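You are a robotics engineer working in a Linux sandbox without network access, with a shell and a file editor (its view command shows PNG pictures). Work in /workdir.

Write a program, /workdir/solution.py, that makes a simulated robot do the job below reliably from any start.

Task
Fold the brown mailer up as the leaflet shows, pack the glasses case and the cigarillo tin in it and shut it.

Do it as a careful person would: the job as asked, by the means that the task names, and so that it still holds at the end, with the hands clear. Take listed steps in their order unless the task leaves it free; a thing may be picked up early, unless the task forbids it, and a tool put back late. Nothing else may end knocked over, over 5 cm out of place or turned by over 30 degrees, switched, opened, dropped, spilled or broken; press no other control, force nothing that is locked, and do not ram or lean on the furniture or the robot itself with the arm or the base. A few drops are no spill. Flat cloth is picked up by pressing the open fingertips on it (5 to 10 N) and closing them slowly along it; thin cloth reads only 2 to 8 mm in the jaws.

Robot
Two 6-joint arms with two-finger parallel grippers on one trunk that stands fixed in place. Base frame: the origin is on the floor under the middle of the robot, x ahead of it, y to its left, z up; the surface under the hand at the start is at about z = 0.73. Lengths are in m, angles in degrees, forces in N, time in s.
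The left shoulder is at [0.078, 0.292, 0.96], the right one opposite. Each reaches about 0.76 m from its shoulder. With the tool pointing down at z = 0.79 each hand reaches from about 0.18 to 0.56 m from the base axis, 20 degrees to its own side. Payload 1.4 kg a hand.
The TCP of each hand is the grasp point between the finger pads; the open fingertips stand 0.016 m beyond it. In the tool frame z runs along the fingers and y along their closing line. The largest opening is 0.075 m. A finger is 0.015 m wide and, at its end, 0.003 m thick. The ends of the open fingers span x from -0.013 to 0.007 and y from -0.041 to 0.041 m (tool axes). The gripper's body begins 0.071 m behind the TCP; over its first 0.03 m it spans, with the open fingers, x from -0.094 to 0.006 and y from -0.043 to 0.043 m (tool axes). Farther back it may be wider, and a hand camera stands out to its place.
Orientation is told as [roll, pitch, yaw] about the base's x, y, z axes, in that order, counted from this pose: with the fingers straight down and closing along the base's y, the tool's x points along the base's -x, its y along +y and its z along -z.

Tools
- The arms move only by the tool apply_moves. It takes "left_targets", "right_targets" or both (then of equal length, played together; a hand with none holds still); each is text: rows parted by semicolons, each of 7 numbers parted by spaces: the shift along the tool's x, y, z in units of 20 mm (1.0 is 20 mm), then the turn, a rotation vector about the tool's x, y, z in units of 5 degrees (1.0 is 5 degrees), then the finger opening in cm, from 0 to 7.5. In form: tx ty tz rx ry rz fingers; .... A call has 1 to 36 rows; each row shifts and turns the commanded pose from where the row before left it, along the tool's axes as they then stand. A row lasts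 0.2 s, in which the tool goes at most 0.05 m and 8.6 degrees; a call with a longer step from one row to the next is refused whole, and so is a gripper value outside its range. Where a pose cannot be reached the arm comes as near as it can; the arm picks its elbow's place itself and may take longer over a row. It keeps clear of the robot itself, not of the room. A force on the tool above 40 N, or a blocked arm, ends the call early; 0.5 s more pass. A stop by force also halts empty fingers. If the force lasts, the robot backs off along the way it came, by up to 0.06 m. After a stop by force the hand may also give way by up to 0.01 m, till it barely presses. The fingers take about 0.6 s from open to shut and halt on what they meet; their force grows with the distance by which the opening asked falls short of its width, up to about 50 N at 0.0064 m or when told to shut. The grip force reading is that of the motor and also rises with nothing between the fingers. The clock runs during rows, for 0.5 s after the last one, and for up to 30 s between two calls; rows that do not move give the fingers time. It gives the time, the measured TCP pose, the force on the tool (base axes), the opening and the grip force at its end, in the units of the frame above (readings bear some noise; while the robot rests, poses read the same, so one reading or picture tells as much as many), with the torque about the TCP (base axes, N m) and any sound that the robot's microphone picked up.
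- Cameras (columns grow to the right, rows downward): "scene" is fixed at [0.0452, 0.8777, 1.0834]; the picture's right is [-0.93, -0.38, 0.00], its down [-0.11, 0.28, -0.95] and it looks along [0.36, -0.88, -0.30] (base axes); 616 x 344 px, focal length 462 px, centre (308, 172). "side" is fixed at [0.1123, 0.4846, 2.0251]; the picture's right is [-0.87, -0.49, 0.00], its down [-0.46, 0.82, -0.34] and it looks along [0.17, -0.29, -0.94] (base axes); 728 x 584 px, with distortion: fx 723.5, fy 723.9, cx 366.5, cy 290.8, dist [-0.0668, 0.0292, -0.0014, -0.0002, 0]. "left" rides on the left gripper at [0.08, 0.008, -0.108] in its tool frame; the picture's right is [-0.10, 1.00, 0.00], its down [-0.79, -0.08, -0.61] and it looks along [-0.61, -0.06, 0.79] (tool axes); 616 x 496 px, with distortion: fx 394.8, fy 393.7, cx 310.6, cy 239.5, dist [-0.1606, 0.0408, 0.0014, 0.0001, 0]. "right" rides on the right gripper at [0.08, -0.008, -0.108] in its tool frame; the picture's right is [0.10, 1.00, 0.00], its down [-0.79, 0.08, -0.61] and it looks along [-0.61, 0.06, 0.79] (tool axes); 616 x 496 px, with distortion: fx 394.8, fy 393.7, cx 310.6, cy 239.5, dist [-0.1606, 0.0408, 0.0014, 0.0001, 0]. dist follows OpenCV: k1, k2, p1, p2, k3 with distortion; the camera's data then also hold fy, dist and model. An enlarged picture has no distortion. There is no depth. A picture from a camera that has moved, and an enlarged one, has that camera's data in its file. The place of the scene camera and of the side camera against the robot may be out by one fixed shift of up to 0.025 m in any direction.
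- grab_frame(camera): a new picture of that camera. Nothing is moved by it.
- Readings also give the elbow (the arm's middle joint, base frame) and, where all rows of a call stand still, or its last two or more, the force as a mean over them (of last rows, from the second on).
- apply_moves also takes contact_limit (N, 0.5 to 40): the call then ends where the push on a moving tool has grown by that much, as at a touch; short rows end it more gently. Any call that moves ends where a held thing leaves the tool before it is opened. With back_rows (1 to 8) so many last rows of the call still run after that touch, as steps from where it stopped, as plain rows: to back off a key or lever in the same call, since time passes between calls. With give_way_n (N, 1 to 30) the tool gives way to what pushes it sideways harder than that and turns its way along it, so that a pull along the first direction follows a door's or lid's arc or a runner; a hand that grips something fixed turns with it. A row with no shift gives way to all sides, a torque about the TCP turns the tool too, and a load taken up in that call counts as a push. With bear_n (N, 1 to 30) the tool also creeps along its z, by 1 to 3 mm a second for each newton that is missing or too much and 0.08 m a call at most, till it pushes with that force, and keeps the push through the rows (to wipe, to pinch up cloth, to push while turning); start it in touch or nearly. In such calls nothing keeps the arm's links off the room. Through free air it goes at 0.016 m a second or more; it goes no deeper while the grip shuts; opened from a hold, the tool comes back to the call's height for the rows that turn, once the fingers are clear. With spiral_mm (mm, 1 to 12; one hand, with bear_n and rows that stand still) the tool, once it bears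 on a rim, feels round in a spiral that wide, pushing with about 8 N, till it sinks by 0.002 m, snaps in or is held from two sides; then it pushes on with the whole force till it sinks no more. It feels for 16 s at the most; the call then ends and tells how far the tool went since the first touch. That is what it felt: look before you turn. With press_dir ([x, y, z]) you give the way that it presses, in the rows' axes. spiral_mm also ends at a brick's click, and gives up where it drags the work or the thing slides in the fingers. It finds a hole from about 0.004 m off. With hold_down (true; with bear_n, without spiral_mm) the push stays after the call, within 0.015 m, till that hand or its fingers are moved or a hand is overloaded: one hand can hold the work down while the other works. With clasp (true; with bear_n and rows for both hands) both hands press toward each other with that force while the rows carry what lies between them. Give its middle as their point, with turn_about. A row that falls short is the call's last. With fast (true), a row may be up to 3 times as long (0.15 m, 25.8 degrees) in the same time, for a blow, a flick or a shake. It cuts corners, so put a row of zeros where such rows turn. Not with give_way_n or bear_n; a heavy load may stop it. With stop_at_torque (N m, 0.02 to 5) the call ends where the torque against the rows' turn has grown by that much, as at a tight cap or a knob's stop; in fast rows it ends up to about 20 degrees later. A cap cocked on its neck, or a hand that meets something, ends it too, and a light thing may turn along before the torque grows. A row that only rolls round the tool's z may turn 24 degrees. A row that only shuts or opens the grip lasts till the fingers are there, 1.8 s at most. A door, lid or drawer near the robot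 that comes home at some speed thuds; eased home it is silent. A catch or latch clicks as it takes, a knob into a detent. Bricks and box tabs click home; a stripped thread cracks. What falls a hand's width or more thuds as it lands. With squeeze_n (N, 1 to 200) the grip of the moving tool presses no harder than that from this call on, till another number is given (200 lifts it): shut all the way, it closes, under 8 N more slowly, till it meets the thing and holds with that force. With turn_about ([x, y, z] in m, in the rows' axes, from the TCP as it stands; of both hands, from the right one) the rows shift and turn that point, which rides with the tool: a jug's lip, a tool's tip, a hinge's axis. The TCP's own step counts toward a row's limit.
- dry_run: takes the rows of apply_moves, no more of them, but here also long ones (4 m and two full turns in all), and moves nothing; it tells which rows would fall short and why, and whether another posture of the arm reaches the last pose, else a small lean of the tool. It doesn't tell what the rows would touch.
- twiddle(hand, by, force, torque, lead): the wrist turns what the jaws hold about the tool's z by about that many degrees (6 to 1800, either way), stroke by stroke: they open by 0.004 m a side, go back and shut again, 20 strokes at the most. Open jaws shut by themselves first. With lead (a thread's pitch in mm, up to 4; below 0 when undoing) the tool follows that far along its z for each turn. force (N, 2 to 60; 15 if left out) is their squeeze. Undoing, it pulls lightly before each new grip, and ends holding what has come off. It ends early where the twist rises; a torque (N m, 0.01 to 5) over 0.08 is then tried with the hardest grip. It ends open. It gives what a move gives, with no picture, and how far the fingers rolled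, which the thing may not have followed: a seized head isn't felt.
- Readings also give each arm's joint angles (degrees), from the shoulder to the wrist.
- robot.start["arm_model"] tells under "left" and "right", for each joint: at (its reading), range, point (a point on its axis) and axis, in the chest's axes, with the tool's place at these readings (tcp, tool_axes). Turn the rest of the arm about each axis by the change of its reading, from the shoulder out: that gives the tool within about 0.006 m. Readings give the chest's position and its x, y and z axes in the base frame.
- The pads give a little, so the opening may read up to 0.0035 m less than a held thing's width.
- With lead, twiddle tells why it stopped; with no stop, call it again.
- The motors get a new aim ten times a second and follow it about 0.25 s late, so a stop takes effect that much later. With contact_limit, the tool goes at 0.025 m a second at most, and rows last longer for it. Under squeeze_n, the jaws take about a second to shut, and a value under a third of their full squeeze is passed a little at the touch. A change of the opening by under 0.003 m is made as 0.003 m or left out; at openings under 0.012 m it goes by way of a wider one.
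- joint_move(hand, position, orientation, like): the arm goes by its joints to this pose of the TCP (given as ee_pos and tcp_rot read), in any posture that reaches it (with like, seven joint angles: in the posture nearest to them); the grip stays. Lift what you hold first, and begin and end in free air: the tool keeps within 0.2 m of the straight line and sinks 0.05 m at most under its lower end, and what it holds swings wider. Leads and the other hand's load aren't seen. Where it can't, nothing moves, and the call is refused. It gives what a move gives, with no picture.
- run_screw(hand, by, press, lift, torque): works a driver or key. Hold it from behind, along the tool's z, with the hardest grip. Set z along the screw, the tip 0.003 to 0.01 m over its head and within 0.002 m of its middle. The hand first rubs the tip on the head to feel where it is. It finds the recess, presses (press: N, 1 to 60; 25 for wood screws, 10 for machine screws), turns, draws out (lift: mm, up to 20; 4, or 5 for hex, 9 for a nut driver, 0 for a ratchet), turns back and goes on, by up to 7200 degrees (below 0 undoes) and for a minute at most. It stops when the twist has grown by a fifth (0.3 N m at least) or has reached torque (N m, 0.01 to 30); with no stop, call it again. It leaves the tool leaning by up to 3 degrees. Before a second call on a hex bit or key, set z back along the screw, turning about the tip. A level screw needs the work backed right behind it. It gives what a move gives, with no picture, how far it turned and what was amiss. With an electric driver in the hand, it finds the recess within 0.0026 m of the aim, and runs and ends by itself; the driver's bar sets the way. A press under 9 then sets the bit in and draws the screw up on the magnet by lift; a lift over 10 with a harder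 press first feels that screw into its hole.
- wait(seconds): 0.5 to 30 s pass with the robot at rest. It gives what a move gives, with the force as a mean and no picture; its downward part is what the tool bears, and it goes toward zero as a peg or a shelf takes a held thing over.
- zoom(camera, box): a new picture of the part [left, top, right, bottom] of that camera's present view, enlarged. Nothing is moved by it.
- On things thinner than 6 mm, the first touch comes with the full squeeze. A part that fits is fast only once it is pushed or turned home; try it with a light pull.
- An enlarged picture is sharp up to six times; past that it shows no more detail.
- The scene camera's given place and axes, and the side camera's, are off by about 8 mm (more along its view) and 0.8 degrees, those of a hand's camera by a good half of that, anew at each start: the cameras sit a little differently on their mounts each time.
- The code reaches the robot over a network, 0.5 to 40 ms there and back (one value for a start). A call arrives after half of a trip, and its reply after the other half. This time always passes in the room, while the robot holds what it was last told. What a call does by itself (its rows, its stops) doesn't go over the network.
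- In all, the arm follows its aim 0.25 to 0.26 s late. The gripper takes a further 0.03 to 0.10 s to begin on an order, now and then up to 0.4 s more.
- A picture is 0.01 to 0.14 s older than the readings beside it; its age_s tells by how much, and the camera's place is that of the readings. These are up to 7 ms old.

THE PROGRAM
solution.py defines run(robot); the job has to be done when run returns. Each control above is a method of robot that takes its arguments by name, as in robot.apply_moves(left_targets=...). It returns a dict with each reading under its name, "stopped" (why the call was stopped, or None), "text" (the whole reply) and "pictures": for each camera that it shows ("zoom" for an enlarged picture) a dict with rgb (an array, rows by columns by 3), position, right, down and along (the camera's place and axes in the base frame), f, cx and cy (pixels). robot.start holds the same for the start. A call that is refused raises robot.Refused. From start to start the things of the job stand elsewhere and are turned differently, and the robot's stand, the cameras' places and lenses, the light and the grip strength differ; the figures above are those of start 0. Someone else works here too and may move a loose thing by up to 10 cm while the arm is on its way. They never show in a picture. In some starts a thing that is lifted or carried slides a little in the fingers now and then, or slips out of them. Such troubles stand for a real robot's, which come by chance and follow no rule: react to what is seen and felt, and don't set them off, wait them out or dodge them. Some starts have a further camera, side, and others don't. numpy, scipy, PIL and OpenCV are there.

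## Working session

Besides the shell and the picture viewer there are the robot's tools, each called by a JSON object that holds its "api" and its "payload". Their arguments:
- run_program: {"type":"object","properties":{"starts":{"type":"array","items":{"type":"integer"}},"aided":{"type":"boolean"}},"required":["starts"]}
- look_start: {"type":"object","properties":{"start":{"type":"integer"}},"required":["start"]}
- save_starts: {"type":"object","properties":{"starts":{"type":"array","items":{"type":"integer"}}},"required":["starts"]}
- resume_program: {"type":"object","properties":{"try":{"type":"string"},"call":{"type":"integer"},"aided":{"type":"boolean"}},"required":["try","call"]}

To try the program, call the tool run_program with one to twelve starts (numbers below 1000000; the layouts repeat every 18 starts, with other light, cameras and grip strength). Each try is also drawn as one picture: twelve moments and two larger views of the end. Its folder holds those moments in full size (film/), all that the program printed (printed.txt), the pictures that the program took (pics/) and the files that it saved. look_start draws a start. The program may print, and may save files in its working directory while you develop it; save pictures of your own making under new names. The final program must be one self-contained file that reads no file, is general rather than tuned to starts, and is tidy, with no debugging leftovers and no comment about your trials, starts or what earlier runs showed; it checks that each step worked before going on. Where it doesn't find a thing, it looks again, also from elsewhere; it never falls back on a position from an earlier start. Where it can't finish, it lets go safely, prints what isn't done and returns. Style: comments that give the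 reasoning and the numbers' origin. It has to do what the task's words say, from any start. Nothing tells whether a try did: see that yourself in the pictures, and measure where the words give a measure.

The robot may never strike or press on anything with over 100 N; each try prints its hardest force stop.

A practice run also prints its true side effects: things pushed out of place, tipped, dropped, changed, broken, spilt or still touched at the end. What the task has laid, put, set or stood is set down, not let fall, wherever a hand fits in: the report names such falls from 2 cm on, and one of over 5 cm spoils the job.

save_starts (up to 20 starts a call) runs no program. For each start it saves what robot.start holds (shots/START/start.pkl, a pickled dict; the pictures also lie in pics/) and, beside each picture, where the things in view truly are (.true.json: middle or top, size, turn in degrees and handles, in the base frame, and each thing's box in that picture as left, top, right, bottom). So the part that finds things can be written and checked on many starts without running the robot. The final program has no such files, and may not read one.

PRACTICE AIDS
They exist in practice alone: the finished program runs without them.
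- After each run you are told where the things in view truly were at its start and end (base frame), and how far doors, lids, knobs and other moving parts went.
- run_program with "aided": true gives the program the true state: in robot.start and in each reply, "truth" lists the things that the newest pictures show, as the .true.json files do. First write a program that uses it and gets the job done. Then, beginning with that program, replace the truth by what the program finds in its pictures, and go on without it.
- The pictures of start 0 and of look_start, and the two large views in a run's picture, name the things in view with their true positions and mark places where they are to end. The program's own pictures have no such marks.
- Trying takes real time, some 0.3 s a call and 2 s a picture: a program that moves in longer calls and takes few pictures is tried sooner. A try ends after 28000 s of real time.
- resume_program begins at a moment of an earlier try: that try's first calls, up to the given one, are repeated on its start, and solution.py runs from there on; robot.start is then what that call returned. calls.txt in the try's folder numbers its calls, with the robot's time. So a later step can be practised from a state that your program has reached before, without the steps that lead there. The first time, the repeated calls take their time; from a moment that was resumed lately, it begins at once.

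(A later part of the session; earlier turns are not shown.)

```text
truly, parts that move: brown mailer right inner wall turns from 90 (shut) to 0 (open) degrees: 0 at the start, -0.7 to 106.6 on the way, 89.4 at the end; brown mailer right wall top turns from 90 (shut) to 0 (open) degrees: 0 at the start, 0 to 100.2 on the way, 90 at the end; brown mailer right outer wall turns from 90 (shut) to 0 (open) degrees: -0 at the start, -0 to 90.4 on the way, 89.6 at the end; brown mailer right back ear turns from 90 (shut) to 0 (open) degrees: 0 at the start, 0 to 157.3 on the way, 89.5 at the end; brown mailer back wall turns from 90 (shut) to 0 (open) degrees: -0 at the start, -0 to 91 on the way, 90.8 at the end; brown mailer left outer wall turns from 90 (shut) to 0 (open) degrees: -0 at the start, -0 to 90 on the way, 89.6 at the end; brown mailer left back ear turns from 90 (shut) to 0 (open) degrees: 0 at the start, 0 to 156 on the way, 89.5 at the end; brown mailer front wall turns from 90 (shut) to 0 (open) degrees: 0 at the start, 0 to 149.9 on the way, 89.4 at the end
392.3 #247 TROUBLE stopped in row 5 (right hand): the force on the tool passed its limit at 40 N (the reading
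END 799 s

start 73: the program ran to its end; ended at 269 s after 196 calls; force stops 0; side effects: none; picture: runs/064_start73/film.png
truly, at the start (base frame, m): brown mailer middle [0.31, 0.297, 0.731], turned -62.0 degrees; glasses case middle [0.345, -0.119, 0.748], turned 66.0 degrees; brown mailer inside top [0.313, 0.299, 0.733], turned -62.0 degrees; cigarillo tin middle [0.265, -0.083, 0.747], turned 66.0 degrees; grey parts board middle [0.306, -0.101, 0.734], turned 66.0 degrees; brown mailer right front ear middle [0.287, 0.146, 0.731], turned to -0.0 degrees (shut 90.0, open 0.0); brown mailer right inner wall middle [0.408, 0.115, 0.731], turned to 0.0 degrees (shut 90.0, open 0.0); brown mailer right wall top middle [0.39, 0.147, 0.731], turned to 0.0 degrees (shut 90.0, open 0.0); brown mailer right outer wall middle [0.373, 0.18, 0.731], turned to -0.0 degrees (shut 90.0, open 0.0); brown mailer front wall middle [0.228, 0.253, 0.731], turned to 0.0 degrees (shut 90.0, open 0.0); brown mailer back wall middle [0.392, 0.341, 0.731], turned to -0.0 degrees (shut 90.0, open 0.0); brown mailer left outer wall middle [0.247, 0.413, 0.731], turned to -0.0 degrees (shut 90.0, open 0.0); brown mailer left front ear middle [0.172, 0.36, 0.731], turned to -0.0 degrees (shut 90.0, open 0.0); brown mailer right back ear middle [0.448, 0.233, 0.731], turned to 0.0 degrees (shut 90.0, open 0.0); brown mailer left back ear middle [0.333, 0.447, 0.731], turned to 0.0 degrees (shut 90.0, open 0.0); brown mailer left wall top middle [0.229, 0.446, 0.731], turned to 0.0 degrees (shut 90.0, open 0.0)
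truly, at the end (base frame, m): brown mailer middle [0.351, 0.271, 0.732], turned -96.0 degrees; glasses case middle [0.345, -0.119, 0.748], turned 66.0 degrees; brown mailer inside top [0.355, 0.271, 0.733], turned -96.0 degrees; cigarillo tin middle [0.265, -0.083, 0.747], turned 66.0 degrees; brown mailer left front ear middle [0.275, 0.402, 0.74], turned to 0.0 degrees (shut 90.0, open 0.0); brown mailer left outer wall middle [0.366, 0.403, 0.732], turned to -0.0 degrees (shut 90.0, open 0.0); brown mailer left wall top middle [0.37, 0.44, 0.732], turned to 0.0 degrees (shut 90.0, open 0.0); brown mailer left inner wall middle [0.374, 0.477, 0.732], turned to 0.0 degrees (shut 90.0, open 0.0); brown mailer left back ear middle [0.453, 0.358, 0.758], turned to 85.8 degrees (shut 90.0, open 0.0); brown mailer front wall middle [0.26, 0.281, 0.741], turned to 15.7 degrees (shut 90.0, open 0.0); grey parts board middle [0.306, -0.101, 0.734], turned 66.0 degrees; brown mailer back wall middle [0.444, 0.261, 0.732], turned to -0.0 degrees (shut 90.0, open 0.0); brown mailer left lid wing middle [0.547, 0.363, 0.732], turned to 0.0 degrees (shut 90.0, open 0.0); brown mailer right front ear middle [0.248, 0.161, 0.74], turned to 0.0 degrees (shut 90.0, open 0.0); brown mailer right back ear middle [0.432, 0.167, 0.758], turned to 90.8 degrees (shut 90.0, open 0.0); brown mailer right outer wall middle [0.337, 0.14, 0.732], turned to -0.0 degrees (shut 90.0, open 0.0)
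truly, parts that move: brown mailer right front ear turns from 90 (shut) to 0 (open) degrees: -0 at the start, -0 to -0 on the way, 0 at the end; brown mailer right inner wall turns from 90 (shut) to 0 (open) degrees: 0 at the start, 0 to 0 on the way, 0 at the end; brown mailer right wall top turns from 90 (shut) to 0 (open) degrees: 0 at the start, 0 to 0 on the way, -0 at the end; brown mailer right outer wall turns from 90 (shut) to 0 (open) degrees: -0 at the start, -0 to -0 on the way, -0 at the end; brown mailer front wall turns from 90 (shut) to 0 (open) degrees: 0 at the start, 0 to 39.8 on the way, 15.7 at the end; brown mailer back wall turns from 90 (shut) to 0 (open) degrees: -0 at the start, -0.2 to 0.3 on the way, -0 at the end; brown mailer left outer wall turns from 90 (shut) to 0 (open) degrees: -0 at the start, -0 to -0 on the way, -0 at the end; brown mailer left front ear turns from 90 (shut) to 0 (open) degrees: -0 at the start, -0 to -0 on the way, 0 at the end
157.2 #110 TROUBLE there is no room for both arms
175.9 #128 TROUBLE there is no room for both arms
194.6 #146 TROUBLE there is no room for both arms
Not done: raise the front wall (left hand out of reach, approached as far as the arm can: row 2 (row 2: the arm would meet the robot's body; short by 0.004 m and 0.0 degrees)).
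END 269 s

start 75: the program ran to its end; ended at 830 s after 509 calls; force stops 1, the hardest at 40 N; side effects: none; picture: runs/064_start75/film.png
truly, at the start (base frame, m): brown mailer middle [0.435, 0.188, 0.731], turned -98.0 degrees; glasses case middle [0.507, -0.205, 0.748], turned 166.0 degrees; brown mailer inside top [0.439, 0.188, 0.733], turned -98.0 degrees; cigarillo tin middle [0.485, -0.29, 0.747], turned 166.0 degrees; brown mailer front wall middle [0.343, 0.202, 0.731], turned to 0.0 degrees (shut 90.0, open 0.0); brown mailer right front ear middle [0.326, 0.082, 0.731], turned to -0.0 degrees (shut 90.0, open 0.0); brown mailer left front ear middle [0.362, 0.322, 0.731], turned to -0.0 degrees (shut 90.0, open 0.0); grey parts board middle [0.496, -0.247, 0.734], turned 166.0 degrees; brown mailer right inner wall middle [0.405, -0.016, 0.731], turned to 0.0 degrees (shut 90.0, open 0.0); brown mailer right outer wall middle [0.415, 0.057, 0.731], turned to -0.0 degrees (shut 90.0, open 0.0); brown mailer left outer wall middle [0.454, 0.319, 0.731], turned to -0.0 degrees (shut 90.0, open 0.0); brown mailer back wall middle [0.527, 0.175, 0.731], turned to -0.0 degrees (shut 90.0, open 0.0); brown mailer right wall top middle [0.41, 0.02, 0.731], turned to 0.0 degrees (shut 90.0, open 0.0); brown mailer left wall top middle [0.46, 0.356, 0.731], turned to 0.0 degrees (shut 90.0, open 0.0); brown mailer right back ear middle [0.508, 0.055, 0.731], turned to 0.0 degrees (shut 90.0, open 0.0); brown mailer left back ear middle [0.543, 0.295, 0.731], turned to 0.0 degrees (shut 90.0, open 0.0)
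truly, at the end (base frame, m): brown mailer middle [0.377, 0.185, 0.731], turned -89.0 degrees; glasses case middle [0.382, 0.185, 0.743], turned -89.0 degrees; cigarillo tin middle [0.379, 0.187, 0.763], turned -89.0 degrees; brown mailer left wall top middle [0.374, 0.28, 0.8], turned to 88.2 degrees (shut 90.0, open 0.0); brown mailer left front ear middle [0.342, 0.279, 0.764], turned to 89.5 degrees (shut 90.0, open 0.0); brown mailer left outer wall middle [0.374, 0.283, 0.766], turned to 89.6 degrees (shut 90.0, open 0.0); brown mailer left inner wall middle [0.375, 0.276, 0.766], turned to 91.2 degrees (shut 90.0, open 0.0); brown mailer left lid wing middle [0.376, 0.269, 0.772], turned to 97.7 degrees (shut 90.0, open 0.0); brown mailer left back ear middle [0.407, 0.281, 0.764], turned to 89.5 degrees (shut 90.0, open 0.0); brown mailer lid middle [0.377, 0.185, 0.797], turned to 91.5 degrees (shut 90.0, open 0.0); grey parts board middle [0.496, -0.246, 0.734], turned 166.0 degrees; brown mailer front wall middle [0.317, 0.184, 0.765], turned to 89.4 degrees (shut 90.0, open 0.0); brown mailer tuck flap middle [0.32, 0.184, 0.764], turned to 88.1 degrees (shut 90.0, open 0.0); brown mailer back wall middle [0.435, 0.186, 0.766], turned to 90.8 degrees (shut 90.0, open 0.0); brown mailer right wall top middle [0.379, 0.09, 0.8], turned to 88.8 degrees (shut 90.0, open 0.0); brown mailer right lid wing middle [0.38, 0.102, 0.772], turned to 99.9 degrees (shut 90.0, open 0.0)
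truly, parts that move: brown mailer front wall turns from 90 (shut) to 0 (open) degrees: 0 at the start, 0 to 147.7 on the way, 89.4 at the end; brown mailer right front ear turns from 90 (shut) to 0 (open) degrees: -0 at the start, -30.3 to 152.6 on the way, 89.5 at the end; brown mailer left front ear turns from 90 (shut) to 0 (open) degrees: -0 at the start, -25.1 to 152.5 on the way, 89.5 at the end; brown mailer right inner wall turns from 90 (shut) to 0 (open) degrees: 0 at the start, 0 to 110.7 on the way, 90.6 at the end; brown mailer right outer wall turns from 90 (shut) to 0 (open) degrees: -0 at the start, -0 to 90.4 on the way, 89.6 at the end; brown mailer left outer wall turns from 90 (shut) to 0 (open) degrees: -0 at the start, -0 to 89.9 on the way, 89.6 at the end; brown mailer back wall turns from 90 (shut) to 0 (open) degrees: -0 at the start, -0.6 to 90.8 on the way, 90.8 at the end; brown mailer right wall top turns from 90 (shut) to 0 (open) degrees: 0 at the start, 0 to 98.6 on the way, 88.8 at the end
489.6 #307 TROUBLE stopped in row 35 (right hand): the force on the tool passed its limit at 40 N (the readin
END 830 s

start 77: the program ran to its end; ended at 741 s after 467 calls; force stops 0; side effects: none; picture: runs/064_start77/film.png
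truly, at the start (base frame, m): brown mailer middle [0.439, 0.089, 0.731], turned -53.0 degrees; glasses case middle [0.565, -0.232, 0.748], turned 145.0 degrees; brown mailer inside top [0.442, 0.091, 0.733], turned -53.0 degrees; cigarillo tin middle [0.514, -0.304, 0.747], turned 145.0 degrees; brown mailer left inner wall middle [0.315, 0.254, 0.731], turned to -0.0 degrees (shut 90.0, open 0.0); brown mailer left wall top middle [0.337, 0.224, 0.731], turned to -0.0 degrees (shut 90.0, open 0.0); brown mailer left back ear middle [0.439, 0.241, 0.731], turned to 0.0 degrees (shut 90.0, open 0.0); brown mailer left outer wall middle [0.359, 0.195, 0.731], turned to -0.0 degrees (shut 90.0, open 0.0); brown mailer left lid wing middle [0.519, 0.289, 0.731], turned to 0.0 degrees (shut 90.0, open 0.0); brown mailer left front ear middle [0.293, 0.131, 0.731], turned to -0.0 degrees (shut 90.0, open 0.0); grey parts board middle [0.54, -0.267, 0.734], turned 145.0 degrees
truly, at the end (base frame, m): brown mailer middle [0.386, 0.17, 0.731], turned -88.0 degrees; glasses case middle [0.395, 0.169, 0.743], turned -88.0 degrees; brown mailer inside top [0.39, 0.17, 0.733], turned -88.0 degrees; cigarillo tin middle [0.39, 0.169, 0.763], turned -88.0 degrees; brown mailer left wall top middle [0.382, 0.265, 0.8], turned to 89.4 degrees (shut 90.0, open 0.0); brown mailer left front ear middle [0.349, 0.264, 0.764], turned to 89.5 degrees (shut 90.0, open 0.0); brown mailer left outer wall middle [0.382, 0.269, 0.766], turned to 89.6 degrees (shut 90.0, open 0.0); brown mailer left inner wall middle [0.382, 0.262, 0.766], turned to 90.0 degrees (shut 90.0, open 0.0); brown mailer left lid wing middle [0.384, 0.254, 0.772], turned to 97.9 degrees (shut 90.0, open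 0.0); brown mailer left back ear middle [0.414, 0.266, 0.764], turned to 89.5 degrees (shut 90.0, open 0.0); brown mailer lid middle [0.386, 0.17, 0.797], turned to 91.5 degrees (shut 90.0, open 0.0); brown mailer front wall middle [0.326, 0.168, 0.765], turned to 89.4 degrees (shut 90.0, open 0.0); brown mailer tuck flap middle [0.33, 0.168, 0.764], turned to 88.1 degrees (shut 90.0, open 0.0); grey parts board middle [0.54, -0.267, 0.734], turned 145.0 degrees; brown mailer back wall middle [0.444, 0.172, 0.766], turned to 90.8 degrees (shut 90.0, open 0.0); brown mailer right wall top middle [0.389, 0.075, 0.8], turned to 87.4 degrees (shut 90.0, open 0.0)
truly, parts that move: brown mailer left inner wall turns from 90 (shut) to 0 (open) degrees: -0 at the start, -1.1 to 106.5 on the way, 90 at the end; brown mailer left wall top turns from 90 (shut) to 0 (open) degrees: -0 at the start, -0 to 96.1 on the way, 89.4 at the end; brown mailer left back ear turns from 90 (shut) to 0 (open) degrees: 0 at the start, 0 to 155.4 on the way, 89.5 at the end; brown mailer left outer wall turns from 90 (shut) to 0 (open) degrees: -0 at the start, -0 to 89.9 on the way, 89.6 at the end; brown mailer left lid wing turns from 90 (shut) to 0 (open) degrees: 0 at the start, 0 to 172 on the way, 97.9 at the end; brown mailer left front ear turns from 90 (shut) to 0 (open) degrees: -0 at the start, -19.3 to 152.4 on the way, 89.5 at the end; brown mailer right front ear turns from 90 (shut) to 0 (open) degrees: -0 at the start, -25 to 153.2 on the way, 89.5 at the end; brown mailer front wall turns from 90 (shut) to 0 (open) degrees: 0 at the start, 0 to 145.6 on the way, 89.4 at the end
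END 741 s

start 78: the program ran to its end; ended at 737 s after 467 calls; force stops 0; side effects: none; picture: runs/064_start78/film.png
truly, at the start (base frame, m): brown mailer middle [0.341, 0.135, 0.731], turned -54.0 degrees; glasses case middle [0.458, -0.284, 0.748], turned 150.0 degrees; brown mailer inside top [0.344, 0.137, 0.733], turned -54.0 degrees; cigarillo tin middle [0.413, -0.36, 0.747], turned 150.0 degrees; brown mailer front wall middle [0.266, 0.081, 0.731], turned to 0.0 degrees (shut 90.0, open 0.0); brown mailer left front ear middle [0.196, 0.18, 0.731], turned to -0.0 degrees (shut 90.0, open 0.0); brown mailer left outer wall middle [0.264, 0.242, 0.731], turned to -0.0 degrees (shut 90.0, open 0.0); brown mailer right front ear middle [0.337, -0.017, 0.731], turned to -0.0 degrees (shut 90.0, open 0.0); brown mailer left wall top middle [0.242, 0.273, 0.731], turned to 0.0 degrees (shut 90.0, open 0.0); brown mailer back wall middle [0.417, 0.189, 0.731], turned to -0.0 degrees (shut 90.0, open 0.0); brown mailer right outer wall middle [0.418, 0.027, 0.731], turned to -0.0 degrees (shut 90.0, open 0.0); brown mailer left inner wall middle [0.22, 0.303, 0.731], turned to 0.0 degrees (shut 90.0, open 0.0); brown mailer left back ear middle [0.345, 0.287, 0.731], turned to 0.0 degrees (shut 90.0, open 0.0); brown mailer right wall top middle [0.44, -0.003, 0.731], turned to 0.0 degrees (shut 90.0, open 0.0); grey parts board middle [0.436, -0.321, 0.734], turned 150.0 degrees; brown mailer right back ear middle [0.486, 0.09, 0.731], turned to 0.0 degrees (shut 90.0, open 0.0)
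truly, at the end (base frame, m): brown mailer middle [0.372, 0.16, 0.731], turned -86.0 degrees; glasses case middle [0.383, 0.159, 0.743], turned -86.0 degrees; brown mailer inside top [0.376, 0.161, 0.733], turned -86.0 degrees; cigarillo tin middle [0.379, 0.157, 0.763], turned -86.0 degrees; brown mailer left wall top middle [0.365, 0.255, 0.8], turned to 84.0 degrees (shut 90.0, open 0.0); brown mailer left front ear middle [0.332, 0.253, 0.764], turned to 89.5 degrees (shut 90.0, open 0.0); brown mailer left outer wall middle [0.365, 0.259, 0.766], turned to 89.6 degrees (shut 90.0, open 0.0); brown mailer left inner wall middle [0.365, 0.251, 0.767], turned to 95.4 degrees (shut 90.0, open 0.0); brown mailer left lid wing middle [0.367, 0.244, 0.772], turned to 97.5 degrees (shut 90.0, open 0.0); brown mailer left back ear middle [0.397, 0.257, 0.764], turned to 89.5 degrees (shut 90.0, open 0.0); grey parts board middle [0.436, -0.321, 0.734], turned 150.0 degrees; brown mailer lid middle [0.372, 0.16, 0.797], turned to 91.5 degrees (shut 90.0, open 0.0); brown mailer front wall middle [0.313, 0.156, 0.765], turned to 89.3 degrees (shut 90.0, open 0.0); brown mailer tuck flap middle [0.316, 0.156, 0.764], turned to 88.1 degrees (shut 90.0, open 0.0); brown mailer back wall middle [0.43, 0.164, 0.766], turned to 90.8 degrees (shut 90.0, open 0.0); brown mailer right wall top middle [0.379, 0.065, 0.8], turned to 81.0 degrees (shut 90.0, open 0.0)
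truly, parts that move: brown mailer front wall turns from 90 (shut) to 0 (open) degrees: 0 at the start, 0 to 149.8 on the way, 89.3 at the end; brown mailer left front ear turns from 90 (shut) to 0 (open) degrees: -0 at the start, -35.6 to 152.6 on the way, 89.5 at the end; brown mailer left outer wall turns from 90 (shut) to 0 (open) degrees: -0 at the start, -0 to 90.2 on the way, 89.6 at the end; brown mailer right front ear turns from 90 (shut) to 0 (open) degrees: -0 at the start, -39.3 to 152.6 on the way, 89.5 at the end; brown mailer left wall top turns from 90 (shut) to 0 (open) degrees: 0 at the start, 0 to 98.3 on the way, 84 at the end; brown mailer back wall turns from 90 (shut) to 0 (open) degrees: -0 at the start, -0 to 91.9 on the way, 90.8 at the end; brown mailer right outer wall turns from 90 (shut) to 0 (open) degrees: -0 at the start, -0 to 90.4 on the way, 89.7 at the end; brown mailer left inner wall turns from 90 (shut) to 0 (open) degrees: 0 at the start, -1.2 to 105.4 on the way, 95.4 at the end
END 737 s

start 79: the program ran to its end; ended at 837 s after 541 calls; force stops 0; side effects: none; picture: runs/064_start79/film.png
truly, at the start (base frame, m): brown mailer middle [0.35, 0.141, 0.731], turned -114.0 degrees; glasses case middle [0.42, -0.219, 0.748], turned -93.0 degrees; brown mailer inside top [0.354, 0.139, 0.733], turned -114.0 degrees; cigarillo tin middle [0.508, -0.224, 0.747], turned -93.0 degrees; brown mailer right front ear middle [0.217, 0.068, 0.731], turned to -0.0 degrees (shut 90.0, open 0.0); brown mailer right outer wall middle [0.296, 0.02, 0.731], turned to -0.0 degrees (shut 90.0, open 0.0); brown mailer right wall top middle [0.28, -0.014, 0.731], turned to 0.0 degrees (shut 90.0, open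 0.0); brown mailer front wall middle [0.266, 0.179, 0.731], turned to 0.0 degrees (shut 90.0, open 0.0); brown mailer right inner wall middle [0.265, -0.047, 0.731], turned to 0.0 degrees (shut 90.0, open 0.0); brown mailer right back ear middle [0.384, -0.007, 0.731], turned to 0.0 degrees (shut 90.0, open 0.0); brown mailer back wall middle [0.435, 0.103, 0.731], turned to -0.0 degrees (shut 90.0, open 0.0); brown mailer left front ear middle [0.317, 0.289, 0.731], turned to -0.0 degrees (shut 90.0, open 0.0); brown mailer left outer wall middle [0.405, 0.262, 0.731], turned to -0.0 degrees (shut 90.0, open 0.0); brown mailer right lid wing middle [0.472, -0.037, 0.731], turned to 0.0 degrees (shut 90.0, open 0.0); brown mailer lid middle [0.518, 0.065, 0.731], turned to -0.0 degrees (shut 90.0, open 0.0); brown mailer left back ear middle [0.484, 0.214, 0.731], turned to 0.0 degrees (shut 90.0, open 0.0)
truly, at the end (base frame, m): brown mailer middle [0.376, 0.172, 0.731], turned -89.0 degrees; glasses case middle [0.381, 0.17, 0.743], turned -89.0 degrees; brown mailer inside top [0.38, 0.172, 0.733], turned -89.0 degrees; cigarillo tin middle [0.387, 0.17, 0.763], turned -89.0 degrees; brown mailer left wall top middle [0.374, 0.267, 0.8], turned to 89.6 degrees (shut 90.0, open 0.0); brown mailer left front ear middle [0.341, 0.266, 0.764], turned to 89.5 degrees (shut 90.0, open 0.0); brown mailer left outer wall middle [0.374, 0.27, 0.766], turned to 89.6 degrees (shut 90.0, open 0.0); brown mailer left inner wall middle [0.374, 0.263, 0.766], turned to 89.8 degrees (shut 90.0, open 0.0); brown mailer left lid wing middle [0.376, 0.255, 0.772], turned to 97.8 degrees (shut 90.0, open 0.0); brown mailer left back ear middle [0.406, 0.267, 0.764], turned to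 89.5 degrees (shut 90.0, open 0.0); grey parts board middle [0.463, -0.222, 0.734], turned -93.0 degrees; brown mailer lid middle [0.376, 0.172, 0.797], turned to 91.4 degrees (shut 90.0, open 0.0); brown mailer front wall middle [0.316, 0.171, 0.765], turned to 89.4 degrees (shut 90.0, open 0.0); brown mailer tuck flap middle [0.319, 0.171, 0.764], turned to 88.2 degrees (shut 90.0, open 0.0); brown mailer back wall middle [0.434, 0.173, 0.766], turned to 90.8 degrees (shut 90.0, open 0.0); brown mailer right wall top middle [0.377, 0.076, 0.8], turned to 88.4 degrees (shut 90.0, open 0.0)
truly, parts that move: brown mailer right front ear turns from 90 (shut) to 0 (open) degrees: -0 at the start, -26 to 153.1 on the way, 89.5 at the end; brown mailer right outer wall turns from 90 (shut) to 0 (open) degrees: -0 at the start, -0 to 90.4 on the way, 89.6 at the end; brown mailer right wall top turns from 90 (shut) to 0 (open) degrees: 0 at the start, -0.6 to 96.9 on the way, 88.4 at the end; brown mailer front wall turns from 90 (shut) to 0 (open) degrees: 0 at the start, 0 to 145.9 on the way, 89.4 at the end; brown mailer right inner wall turns from 90 (shut) to 0 (open) degrees: 0 at the start, -0.4 to 107.4 on the way, 91 at the end; brown mailer right back ear turns from 90 (shut) to 0 (open) degrees: 0 at the start, 0 to 158 on the way, 89.5 at the end; brown mailer back wall turns from 90 (shut) to 0 (open) degrees: -0 at the start, -0 to 90.9 on the way, 90.8 at the end; brown mailer left front ear turns from 90 (shut) to 0 (open) degrees: -0 at the start, -20.6 to 152.4 on the way, 89.5 at the end
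257.7 #166 TROUBLE the panel did not come up
376.1 #244 TROUBLE the panel did not come up
END 837 s

start 81: the program ran to its end; ended at 781 s after 505 calls; force stops 0; side effects: none; picture: runs/064_start81/film.png
truly, at the start (base frame, m): brown mailer middle [0.404, 0.283, 0.731], turned -102.0 degrees; glasses case middle [0.397, -0.123, 0.748], turned -107.0 degrees; brown mailer inside top [0.408, 0.282, 0.733], turned -102.0 degrees; cigarillo tin middle [0.481, -0.149, 0.747], turned -107.0 degrees; brown mailer right front ear middle [0.289, 0.184, 0.731], turned to -0.0 degrees (shut 90.0, open 0.0); brown mailer front wall middle [0.313, 0.302, 0.731], turned to 0.0 degrees (shut 90.0, open 0.0); brown mailer right outer wall middle [0.376, 0.153, 0.731], turned to -0.0 degrees (shut 90.0, open 0.0); brown mailer right wall top middle [0.368, 0.117, 0.731], turned to 0.0 degrees (shut 90.0, open 0.0); brown mailer right inner wall middle [0.36, 0.081, 0.731], turned to 0.0 degrees (shut 90.0, open 0.0); brown mailer right back ear middle [0.468, 0.145, 0.731], turned to 0.0 degrees (shut 90.0, open 0.0); brown mailer back wall middle [0.495, 0.263, 0.731], turned to -0.0 degrees (shut 90.0, open 0.0); brown mailer left front ear middle [0.34, 0.421, 0.731], turned to -0.0 degrees (shut 90.0, open 0.0); brown mailer left outer wall middle [0.432, 0.412, 0.731], turned to -0.0 degrees (shut 90.0, open 0.0); brown mailer left wall top middle [0.44, 0.449, 0.731], turned to 0.0 degrees (shut 90.0, open 0.0); brown mailer left back ear middle [0.519, 0.382, 0.731], turned to 0.0 degrees (shut 90.0, open 0.0); brown mailer right lid wing middle [0.561, 0.134, 0.731], turned to 0.0 degrees (shut 90.0, open 0.0)
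truly, at the end (base frame, m): brown mailer middle [0.371, 0.167, 0.731], turned -88.0 degrees; glasses case middle [0.379, 0.167, 0.743], turned -88.0 degrees; brown mailer inside top [0.375, 0.167, 0.733], turned -88.0 degrees; cigarillo tin middle [0.379, 0.168, 0.763], turned -88.0 degrees; brown mailer left wall top middle [0.368, 0.262, 0.8], turned to 90.1 degrees (shut 90.0, open 0.0); brown mailer left front ear middle [0.335, 0.26, 0.764], turned to 89.5 degrees (shut 90.0, open 0.0); brown mailer left outer wall middle [0.368, 0.265, 0.766], turned to 89.6 degrees (shut 90.0, open 0.0); brown mailer left inner wall middle [0.368, 0.258, 0.766], turned to 89.3 degrees (shut 90.0, open 0.0); brown mailer left lid wing middle [0.37, 0.25, 0.772], turned to 97.7 degrees (shut 90.0, open 0.0); brown mailer left back ear middle [0.4, 0.263, 0.764], turned to 89.5 degrees (shut 90.0, open 0.0); grey parts board middle [0.439, -0.135, 0.734], turned -107.0 degrees; brown mailer lid middle [0.372, 0.167, 0.797], turned to 91.4 degrees (shut 90.0, open 0.0); brown mailer front wall middle [0.312, 0.165, 0.765], turned to 89.4 degrees (shut 90.0, open 0.0); brown mailer tuck flap middle [0.315, 0.165, 0.764], turned to 88.2 degrees (shut 90.0, open 0.0); brown mailer back wall middle [0.43, 0.168, 0.766], turned to 90.8 degrees (shut 90.0, open 0.0); brown mailer right wall top middle [0.374, 0.071, 0.8], turned to 89.3 degrees (shut 90.0, open 0.0)
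truly, parts that move: brown mailer right front ear turns from 90 (shut) to 0 (open) degrees: -0 at the start, -25.4 to 151.2 on the way, 89.5 at the end; brown mailer front wall turns from 90 (shut) to 0 (open) degrees: 0 at the start, 0 to 145.7 on the way, 89.4 at the end; brown mailer right outer wall turns from 90 (shut) to 0 (open) degrees: -0 at the start, -0 to 90.4 on the way, 89.6 at the end; brown mailer right wall top turns from 90 (shut) to 0 (open) degrees: 0 at the start, 0 to 92.8 on the way, 89.3 at the end; brown mailer right inner wall turns from 90 (shut) to 0 (open) degrees: 0 at the start, 0 to 109.9 on the way, 90.1 at the end; brown mailer right back ear turns from 90 (shut) to 0 (open) degrees: 0 at the start, 0 to 159.9 on the way, 89.5 at the end; brown mailer back wall turns from 90 (shut) to 0 (open) degrees: -0 at the start, -0.3 to 91.6 on the way, 90.8 at the end; brown mailer left front ear turns from 90 (shut) to 0 (open) degrees: -0 at the start, -20.5 to 152.2 on the way, 89.5 at the end
258.4 #168 TROUBLE the panel did not come up
END 781 s

start 83: the program ran to its end; ended at 971 s after 632 calls; force stops 0; side effects: none; picture: runs/064_start83/film.png
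truly, at the start (base frame, m): brown mailer middle [0.306, 0.027, 0.731], turned -104.0 degrees; glasses case middle [0.404, -0.417, 0.748], turned -29.0 degrees; brown mailer inside top [0.31, 0.026, 0.733], turned -104.0 degrees; cigarillo tin middle [0.446, -0.34, 0.747], turned -29.0 degrees; brown mailer left inner wall middle [0.355, 0.228, 0.731], turned to 0.0 degrees (shut 90.0, open 0.0); brown mailer left wall top middle [0.347, 0.192, 0.731], turned to 0.0 degrees (shut 90.0, open 0.0); brown mailer left outer wall middle [0.338, 0.156, 0.731], turned to -0.0 degrees (shut 90.0, open 0.0); brown mailer left front ear middle [0.246, 0.166, 0.731], turned to -0.0 degrees (shut 90.0, open 0.0); brown mailer left back ear middle [0.424, 0.123, 0.731], turned to 0.0 degrees (shut 90.0, open 0.0); yellow napkin middle [0.487, 0.692, 0.753], its own corners [[0.474, 0.702, 0.737], [0.523, 0.627, 0.735], [0.492, 0.656, 0.776], [0.5, 0.744, 0.735]], 15% lying open; grey parts board middle [0.424, -0.38, 0.734], turned -29.0 degrees; white linen tub middle [0.5, 0.695, 0.745], turned -90.0 degrees; brown mailer left lid wing middle [0.512, 0.092, 0.731], turned to 0.0 degrees (shut 90.0, open 0.0)
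truly, at the end (base frame, m): brown mailer middle [0.364, 0.166, 0.731], turned -86.0 degrees; glasses case middle [0.37, 0.168, 0.743], turned 95.0 degrees; brown mailer inside top [0.368, 0.166, 0.733], turned -86.0 degrees; cigarillo tin middle [0.367, 0.165, 0.763], turned 94.0 degrees; brown mailer left wall top middle [0.358, 0.261, 0.8], turned to 85.9 degrees (shut 90.0, open 0.0); brown mailer left front ear middle [0.325, 0.259, 0.764], turned to 89.5 degrees (shut 90.0, open 0.0); brown mailer left outer wall middle [0.357, 0.264, 0.766], turned to 89.6 degrees (shut 90.0, open 0.0); brown mailer left inner wall middle [0.358, 0.257, 0.767], turned to 93.5 degrees (shut 90.0, open 0.0); brown mailer left lid wing middle [0.36, 0.249, 0.772], turned to 98.0 degrees (shut 90.0, open 0.0); brown mailer left back ear middle [0.39, 0.263, 0.764], turned to 89.5 degrees (shut 90.0, open 0.0); grey parts board middle [0.424, -0.38, 0.734], turned -29.0 degrees; brown mailer lid middle [0.364, 0.166, 0.797], turned to 91.4 degrees (shut 90.0, open 0.0); brown mailer front wall middle [0.304, 0.162, 0.765], turned to 89.3 degrees (shut 90.0, open 0.0); brown mailer tuck flap middle [0.307, 0.162, 0.764], turned to 88.2 degrees (shut 90.0, open 0.0); brown mailer back wall middle [0.422, 0.17, 0.766], turned to 90.9 degrees (shut 90.0, open 0.0); brown mailer right wall top middle [0.37, 0.071, 0.8], turned to 79.5 degrees (shut 90.0, open 0.0)
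truly, parts that move: brown mailer left inner wall turns from 90 (shut) to 0 (open) degrees: 0 at the start, 0 to 110.4 on the way, 93.5 at the end; brown mailer left wall top turns from 90 (shut) to 0 (open) degrees: 0 at the start, -0.1 to 98.3 on the way, 85.9 at the end; brown mailer left outer wall turns from 90 (shut) to 0 (open) degrees: -0 at the start, -0 to 90.1 on the way, 89.6 at the end; brown mailer left front ear turns from 90 (shut) to 0 (open) degrees: -0 at the start, -25.7 to 152.4 on the way, 89.5 at the end; brown mailer left back ear turns from 90 (shut) to 0 (open) degrees: 0 at the start, 0 to 151.3 on the way, 89.5 at the end; brown mailer left lid wing turns from 90 (shut) to 0 (open) degrees: 0 at the start, 0 to 172 on the way, 98 at the end; brown mailer right back ear turns from 90 (shut) to 0 (open) degrees: 0 at the start, 0 to 151.4 on the way, 89.5 at the end; brown mailer right outer wall turns from 90 (shut) to 0 (open) degrees: -0 at the start, -0 to 90.4 on the way, 89.7 at the end
733.4 #481 TROUBLE stopped in row 4 (right hand): the held thing left the tool; the commanded pose is now the
891.8 #592 TROUBLE the right hand has slipped off
END 971 s

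start 85: the program ran to its end; ended at 849 s after 525 calls; force stops 1, the hardest at 40 N; side effects: none; picture: runs/064_start85/film.png
truly, at the start (base frame, m): brown mailer middle [0.368, 0.252, 0.731], turned -46.0 degrees; glasses case middle [0.464, -0.255, 0.748], turned 45.0 degrees; brown mailer inside top [0.37, 0.255, 0.733], turned -46.0 degrees; cigarillo tin middle [0.402, -0.193, 0.747], turned 45.0 degrees; brown mailer front wall middle [0.301, 0.187, 0.731], turned to 0.0 degrees (shut 90.0, open 0.0); brown mailer left outer wall middle [0.275, 0.347, 0.731], turned to -0.0 degrees (shut 90.0, open 0.0); brown mailer back wall middle [0.434, 0.317, 0.731], turned to -0.0 degrees (shut 90.0, open 0.0); brown mailer left front ear middle [0.217, 0.275, 0.731], turned to -0.0 degrees (shut 90.0, open 0.0); brown mailer left wall top middle [0.249, 0.373, 0.731], turned to 0.0 degrees (shut 90.0, open 0.0); brown mailer left back ear middle [0.348, 0.403, 0.731], turned to 0.0 degrees (shut 90.0, open 0.0); brown mailer right outer wall middle [0.46, 0.157, 0.731], turned to -0.0 degrees (shut 90.0, open 0.0); brown mailer right front ear middle [0.387, 0.101, 0.731], turned to -0.0 degrees (shut 90.0, open 0.0); brown mailer left inner wall middle [0.223, 0.4, 0.731], turned to 0.0 degrees (shut 90.0, open 0.0); brown mailer right back ear middle [0.518, 0.229, 0.731], turned to 0.0 degrees (shut 90.0, open 0.0); brown mailer right wall top middle [0.486, 0.13, 0.731], turned to 0.0 degrees (shut 90.0, open 0.0); brown mailer lid middle [0.5, 0.381, 0.731], turned to -0.0 degrees (shut 90.0, open 0.0)
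truly, at the end (base frame, m): brown mailer middle [0.385, 0.169, 0.731], turned -91.0 degrees; glasses case middle [0.392, 0.17, 0.743], turned 89.0 degrees; brown mailer inside top [0.389, 0.169, 0.733], turned -91.0 degrees; cigarillo tin middle [0.388, 0.172, 0.763], turned 89.0 degrees; brown mailer left wall top middle [0.387, 0.264, 0.8], turned to 85.8 degrees (shut 90.0, open 0.0); brown mailer left front ear middle [0.354, 0.265, 0.764], turned to 89.5 degrees (shut 90.0, open 0.0); brown mailer left outer wall middle [0.387, 0.268, 0.766], turned to 89.6 degrees (shut 90.0, open 0.0); brown mailer left inner wall middle [0.387, 0.26, 0.767], turned to 93.6 degrees (shut 90.0, open 0.0); brown mailer left lid wing middle [0.388, 0.253, 0.772], turned to 97.5 degrees (shut 90.0, open 0.0); grey parts board middle [0.434, -0.225, 0.734], turned 45.0 degrees; brown mailer lid middle [0.386, 0.169, 0.797], turned to 91.5 degrees (shut 90.0, open 0.0); brown mailer front wall middle [0.326, 0.17, 0.765], turned to 89.4 degrees (shut 90.0, open 0.0); brown mailer tuck flap middle [0.329, 0.17, 0.764], turned to 88.1 degrees (shut 90.0, open 0.0); brown mailer back wall middle [0.443, 0.168, 0.766], turned to 90.8 degrees (shut 90.0, open 0.0); brown mailer right wall top middle [0.383, 0.074, 0.8], turned to 88.9 degrees (shut 90.0, open 0.0); brown mailer right front ear middle [0.35, 0.075, 0.764], turned to 89.5 degrees (shut 90.0, open 0.0)
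truly, parts that move: brown mailer front wall turns from 90 (shut) to 0 (open) degrees: 0 at the start, 0 to 145.9 on the way, 89.4 at the end; brown mailer left outer wall turns from 90 (shut) to 0 (open) degrees: -0 at the start, -0 to 90 on the way, 89.6 at the end; brown mailer back wall turns from 90 (shut) to 0 (open) degrees: -0 at the start, -0.4 to 92 on the way, 90.8 at the end; brown mailer left front ear turns from 90 (shut) to 0 (open) degrees: -0 at the start, -20.2 to 152.9 on the way, 89.5 at the end; brown mailer left wall top turns from 90 (shut) to 0 (open) degrees: 0 at the start, 0 to 86.5 on the way, 85.8 at the end; brown mailer left back ear turns from 90 (shut) to 0 (open) degrees: 0 at the start, 0 to 152.3 on the way, 89.5 at the end; brown mailer right outer wall turns from 90 (shut) to 0 (open) degrees: -0 at the start, -0.1 to 90.4 on the way, 89.6 at the end; brown mailer right front ear turns from 90 (shut) to 0 (open) degrees: -0 at the start, -25.9 to 153 on the way, 89.5 at the end
481.0 #310 TROUBLE stopped in row 35 (right hand): the force on the tool passed its limit at 40 N (the readin
487.3 #317 TROUBLE the mailer is not where it was
END 848 s

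start 87: the program ran to its end; ended at 745 s after 478 calls; force stops 0; side effects: none; picture: runs/064_start87/film.png
truly, at the start (base frame, m): brown mailer middle [0.382, 0.171, 0.731], turned -53.0 degrees; glasses case middle [0.514, -0.192, 0.748], turned 47.0 degrees; brown mailer inside top [0.385, 0.174, 0.733], turned -53.0 degrees; cigarillo tin middle [0.449, -0.133, 0.747], turned 47.0 degrees; brown mailer left outer wall middle [0.301, 0.276, 0.731], turned to -0.0 degrees (shut 90.0, open 0.0); brown mailer front wall middle [0.308, 0.115, 0.731], turned to 0.0 degrees (shut 90.0, open 0.0); brown mailer left front ear middle [0.235, 0.212, 0.731], turned to -0.0 degrees (shut 90.0, open 0.0); brown mailer back wall middle [0.456, 0.228, 0.731], turned to -0.0 degrees (shut 90.0, open 0.0); brown mailer left wall top middle [0.278, 0.306, 0.731], turned to -0.0 degrees (shut 90.0, open 0.0); brown mailer left back ear middle [0.381, 0.323, 0.731], turned to 0.0 degrees (shut 90.0, open 0.0); brown mailer left inner wall middle [0.256, 0.335, 0.731], turned to 0.0 degrees (shut 90.0, open 0.0); brown mailer right outer wall middle [0.462, 0.066, 0.731], turned to -0.0 degrees (shut 90.0, open 0.0); brown mailer right front ear middle [0.383, 0.019, 0.731], turned to -0.0 degrees (shut 90.0, open 0.0); brown mailer right back ear middle [0.528, 0.13, 0.731], turned to 0.0 degrees (shut 90.0, open 0.0); brown mailer lid middle [0.528, 0.283, 0.731], turned to -0.0 degrees (shut 90.0, open 0.0); brown mailer left lid wing middle [0.46, 0.372, 0.731], turned to 0.0 degrees (shut 90.0, open 0.0)
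truly, at the end (base frame, m): brown mailer middle [0.379, 0.169, 0.731], turned -90.0 degrees; glasses case middle [0.385, 0.161, 0.743], turned 91.0 degrees; brown mailer inside top [0.383, 0.169, 0.733], turned -90.0 degrees; cigarillo tin middle [0.382, 0.172, 0.763], turned 90.0 degrees; brown mailer left wall top middle [0.379, 0.264, 0.8], turned to 87.7 degrees (shut 90.0, open 0.0); brown mailer left front ear middle [0.346, 0.264, 0.764], turned to 89.5 degrees (shut 90.0, open 0.0); brown mailer left outer wall middle [0.379, 0.267, 0.766], turned to 89.6 degrees (shut 90.0, open 0.0); brown mailer left inner wall middle [0.379, 0.26, 0.766], turned to 91.7 degrees (shut 90.0, open 0.0); brown mailer left lid wing middle [0.381, 0.253, 0.772], turned to 97.4 degrees (shut 90.0, open 0.0); brown mailer left back ear middle [0.411, 0.264, 0.764], turned to 89.5 degrees (shut 90.0, open 0.0); brown mailer lid middle [0.38, 0.169, 0.797], turned to 91.5 degrees (shut 90.0, open 0.0); grey parts board middle [0.482, -0.163, 0.734], turned 47.0 degrees; brown mailer front wall middle [0.32, 0.169, 0.765], turned to 89.3 degrees (shut 90.0, open 0.0); brown mailer tuck flap middle [0.323, 0.169, 0.764], turned to 88.1 degrees (shut 90.0, open 0.0); brown mailer back wall middle [0.438, 0.169, 0.766], turned to 90.8 degrees (shut 90.0, open 0.0); brown mailer right wall top middle [0.379, 0.074, 0.8], turned to 88.9 degrees (shut 90.0, open 0.0)
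truly, parts that move: brown mailer left outer wall turns from 90 (shut) to 0 (open) degrees: -0 at the start, -0 to 90 on the way, 89.6 at the end; brown mailer front wall turns from 90 (shut) to 0 (open) degrees: 0 at the start, 0 to 146 on the way, 89.3 at the end; brown mailer left front ear turns from 90 (shut) to 0 (open) degrees: -0 at the start, -21.1 to 152.2 on the way, 89.5 at the end; brown mailer back wall turns from 90 (shut) to 0 (open) degrees: -0 at the start, -0 to 90.8 on the way, 90.8 at the end; brown mailer left wall top turns from 90 (shut) to 0 (open) degrees: -0 at the start, -0 to 98.5 on the way, 87.7 at the end; brown mailer left back ear turns from 90 (shut) to 0 (open) degrees: 0 at the start, 0 to 150.3 on the way, 89.5 at the end; brown mailer left inner wall turns from 90 (shut) to 0 (open) degrees: 0 at the start, 0 to 107.7 on the way, 91.7 at the end; brown mailer right outer wall turns from 90 (shut) to 0 (open) degrees: -0 at the start, -0 to 90.3 on the way, 89.6 at the end
END 745 s
```

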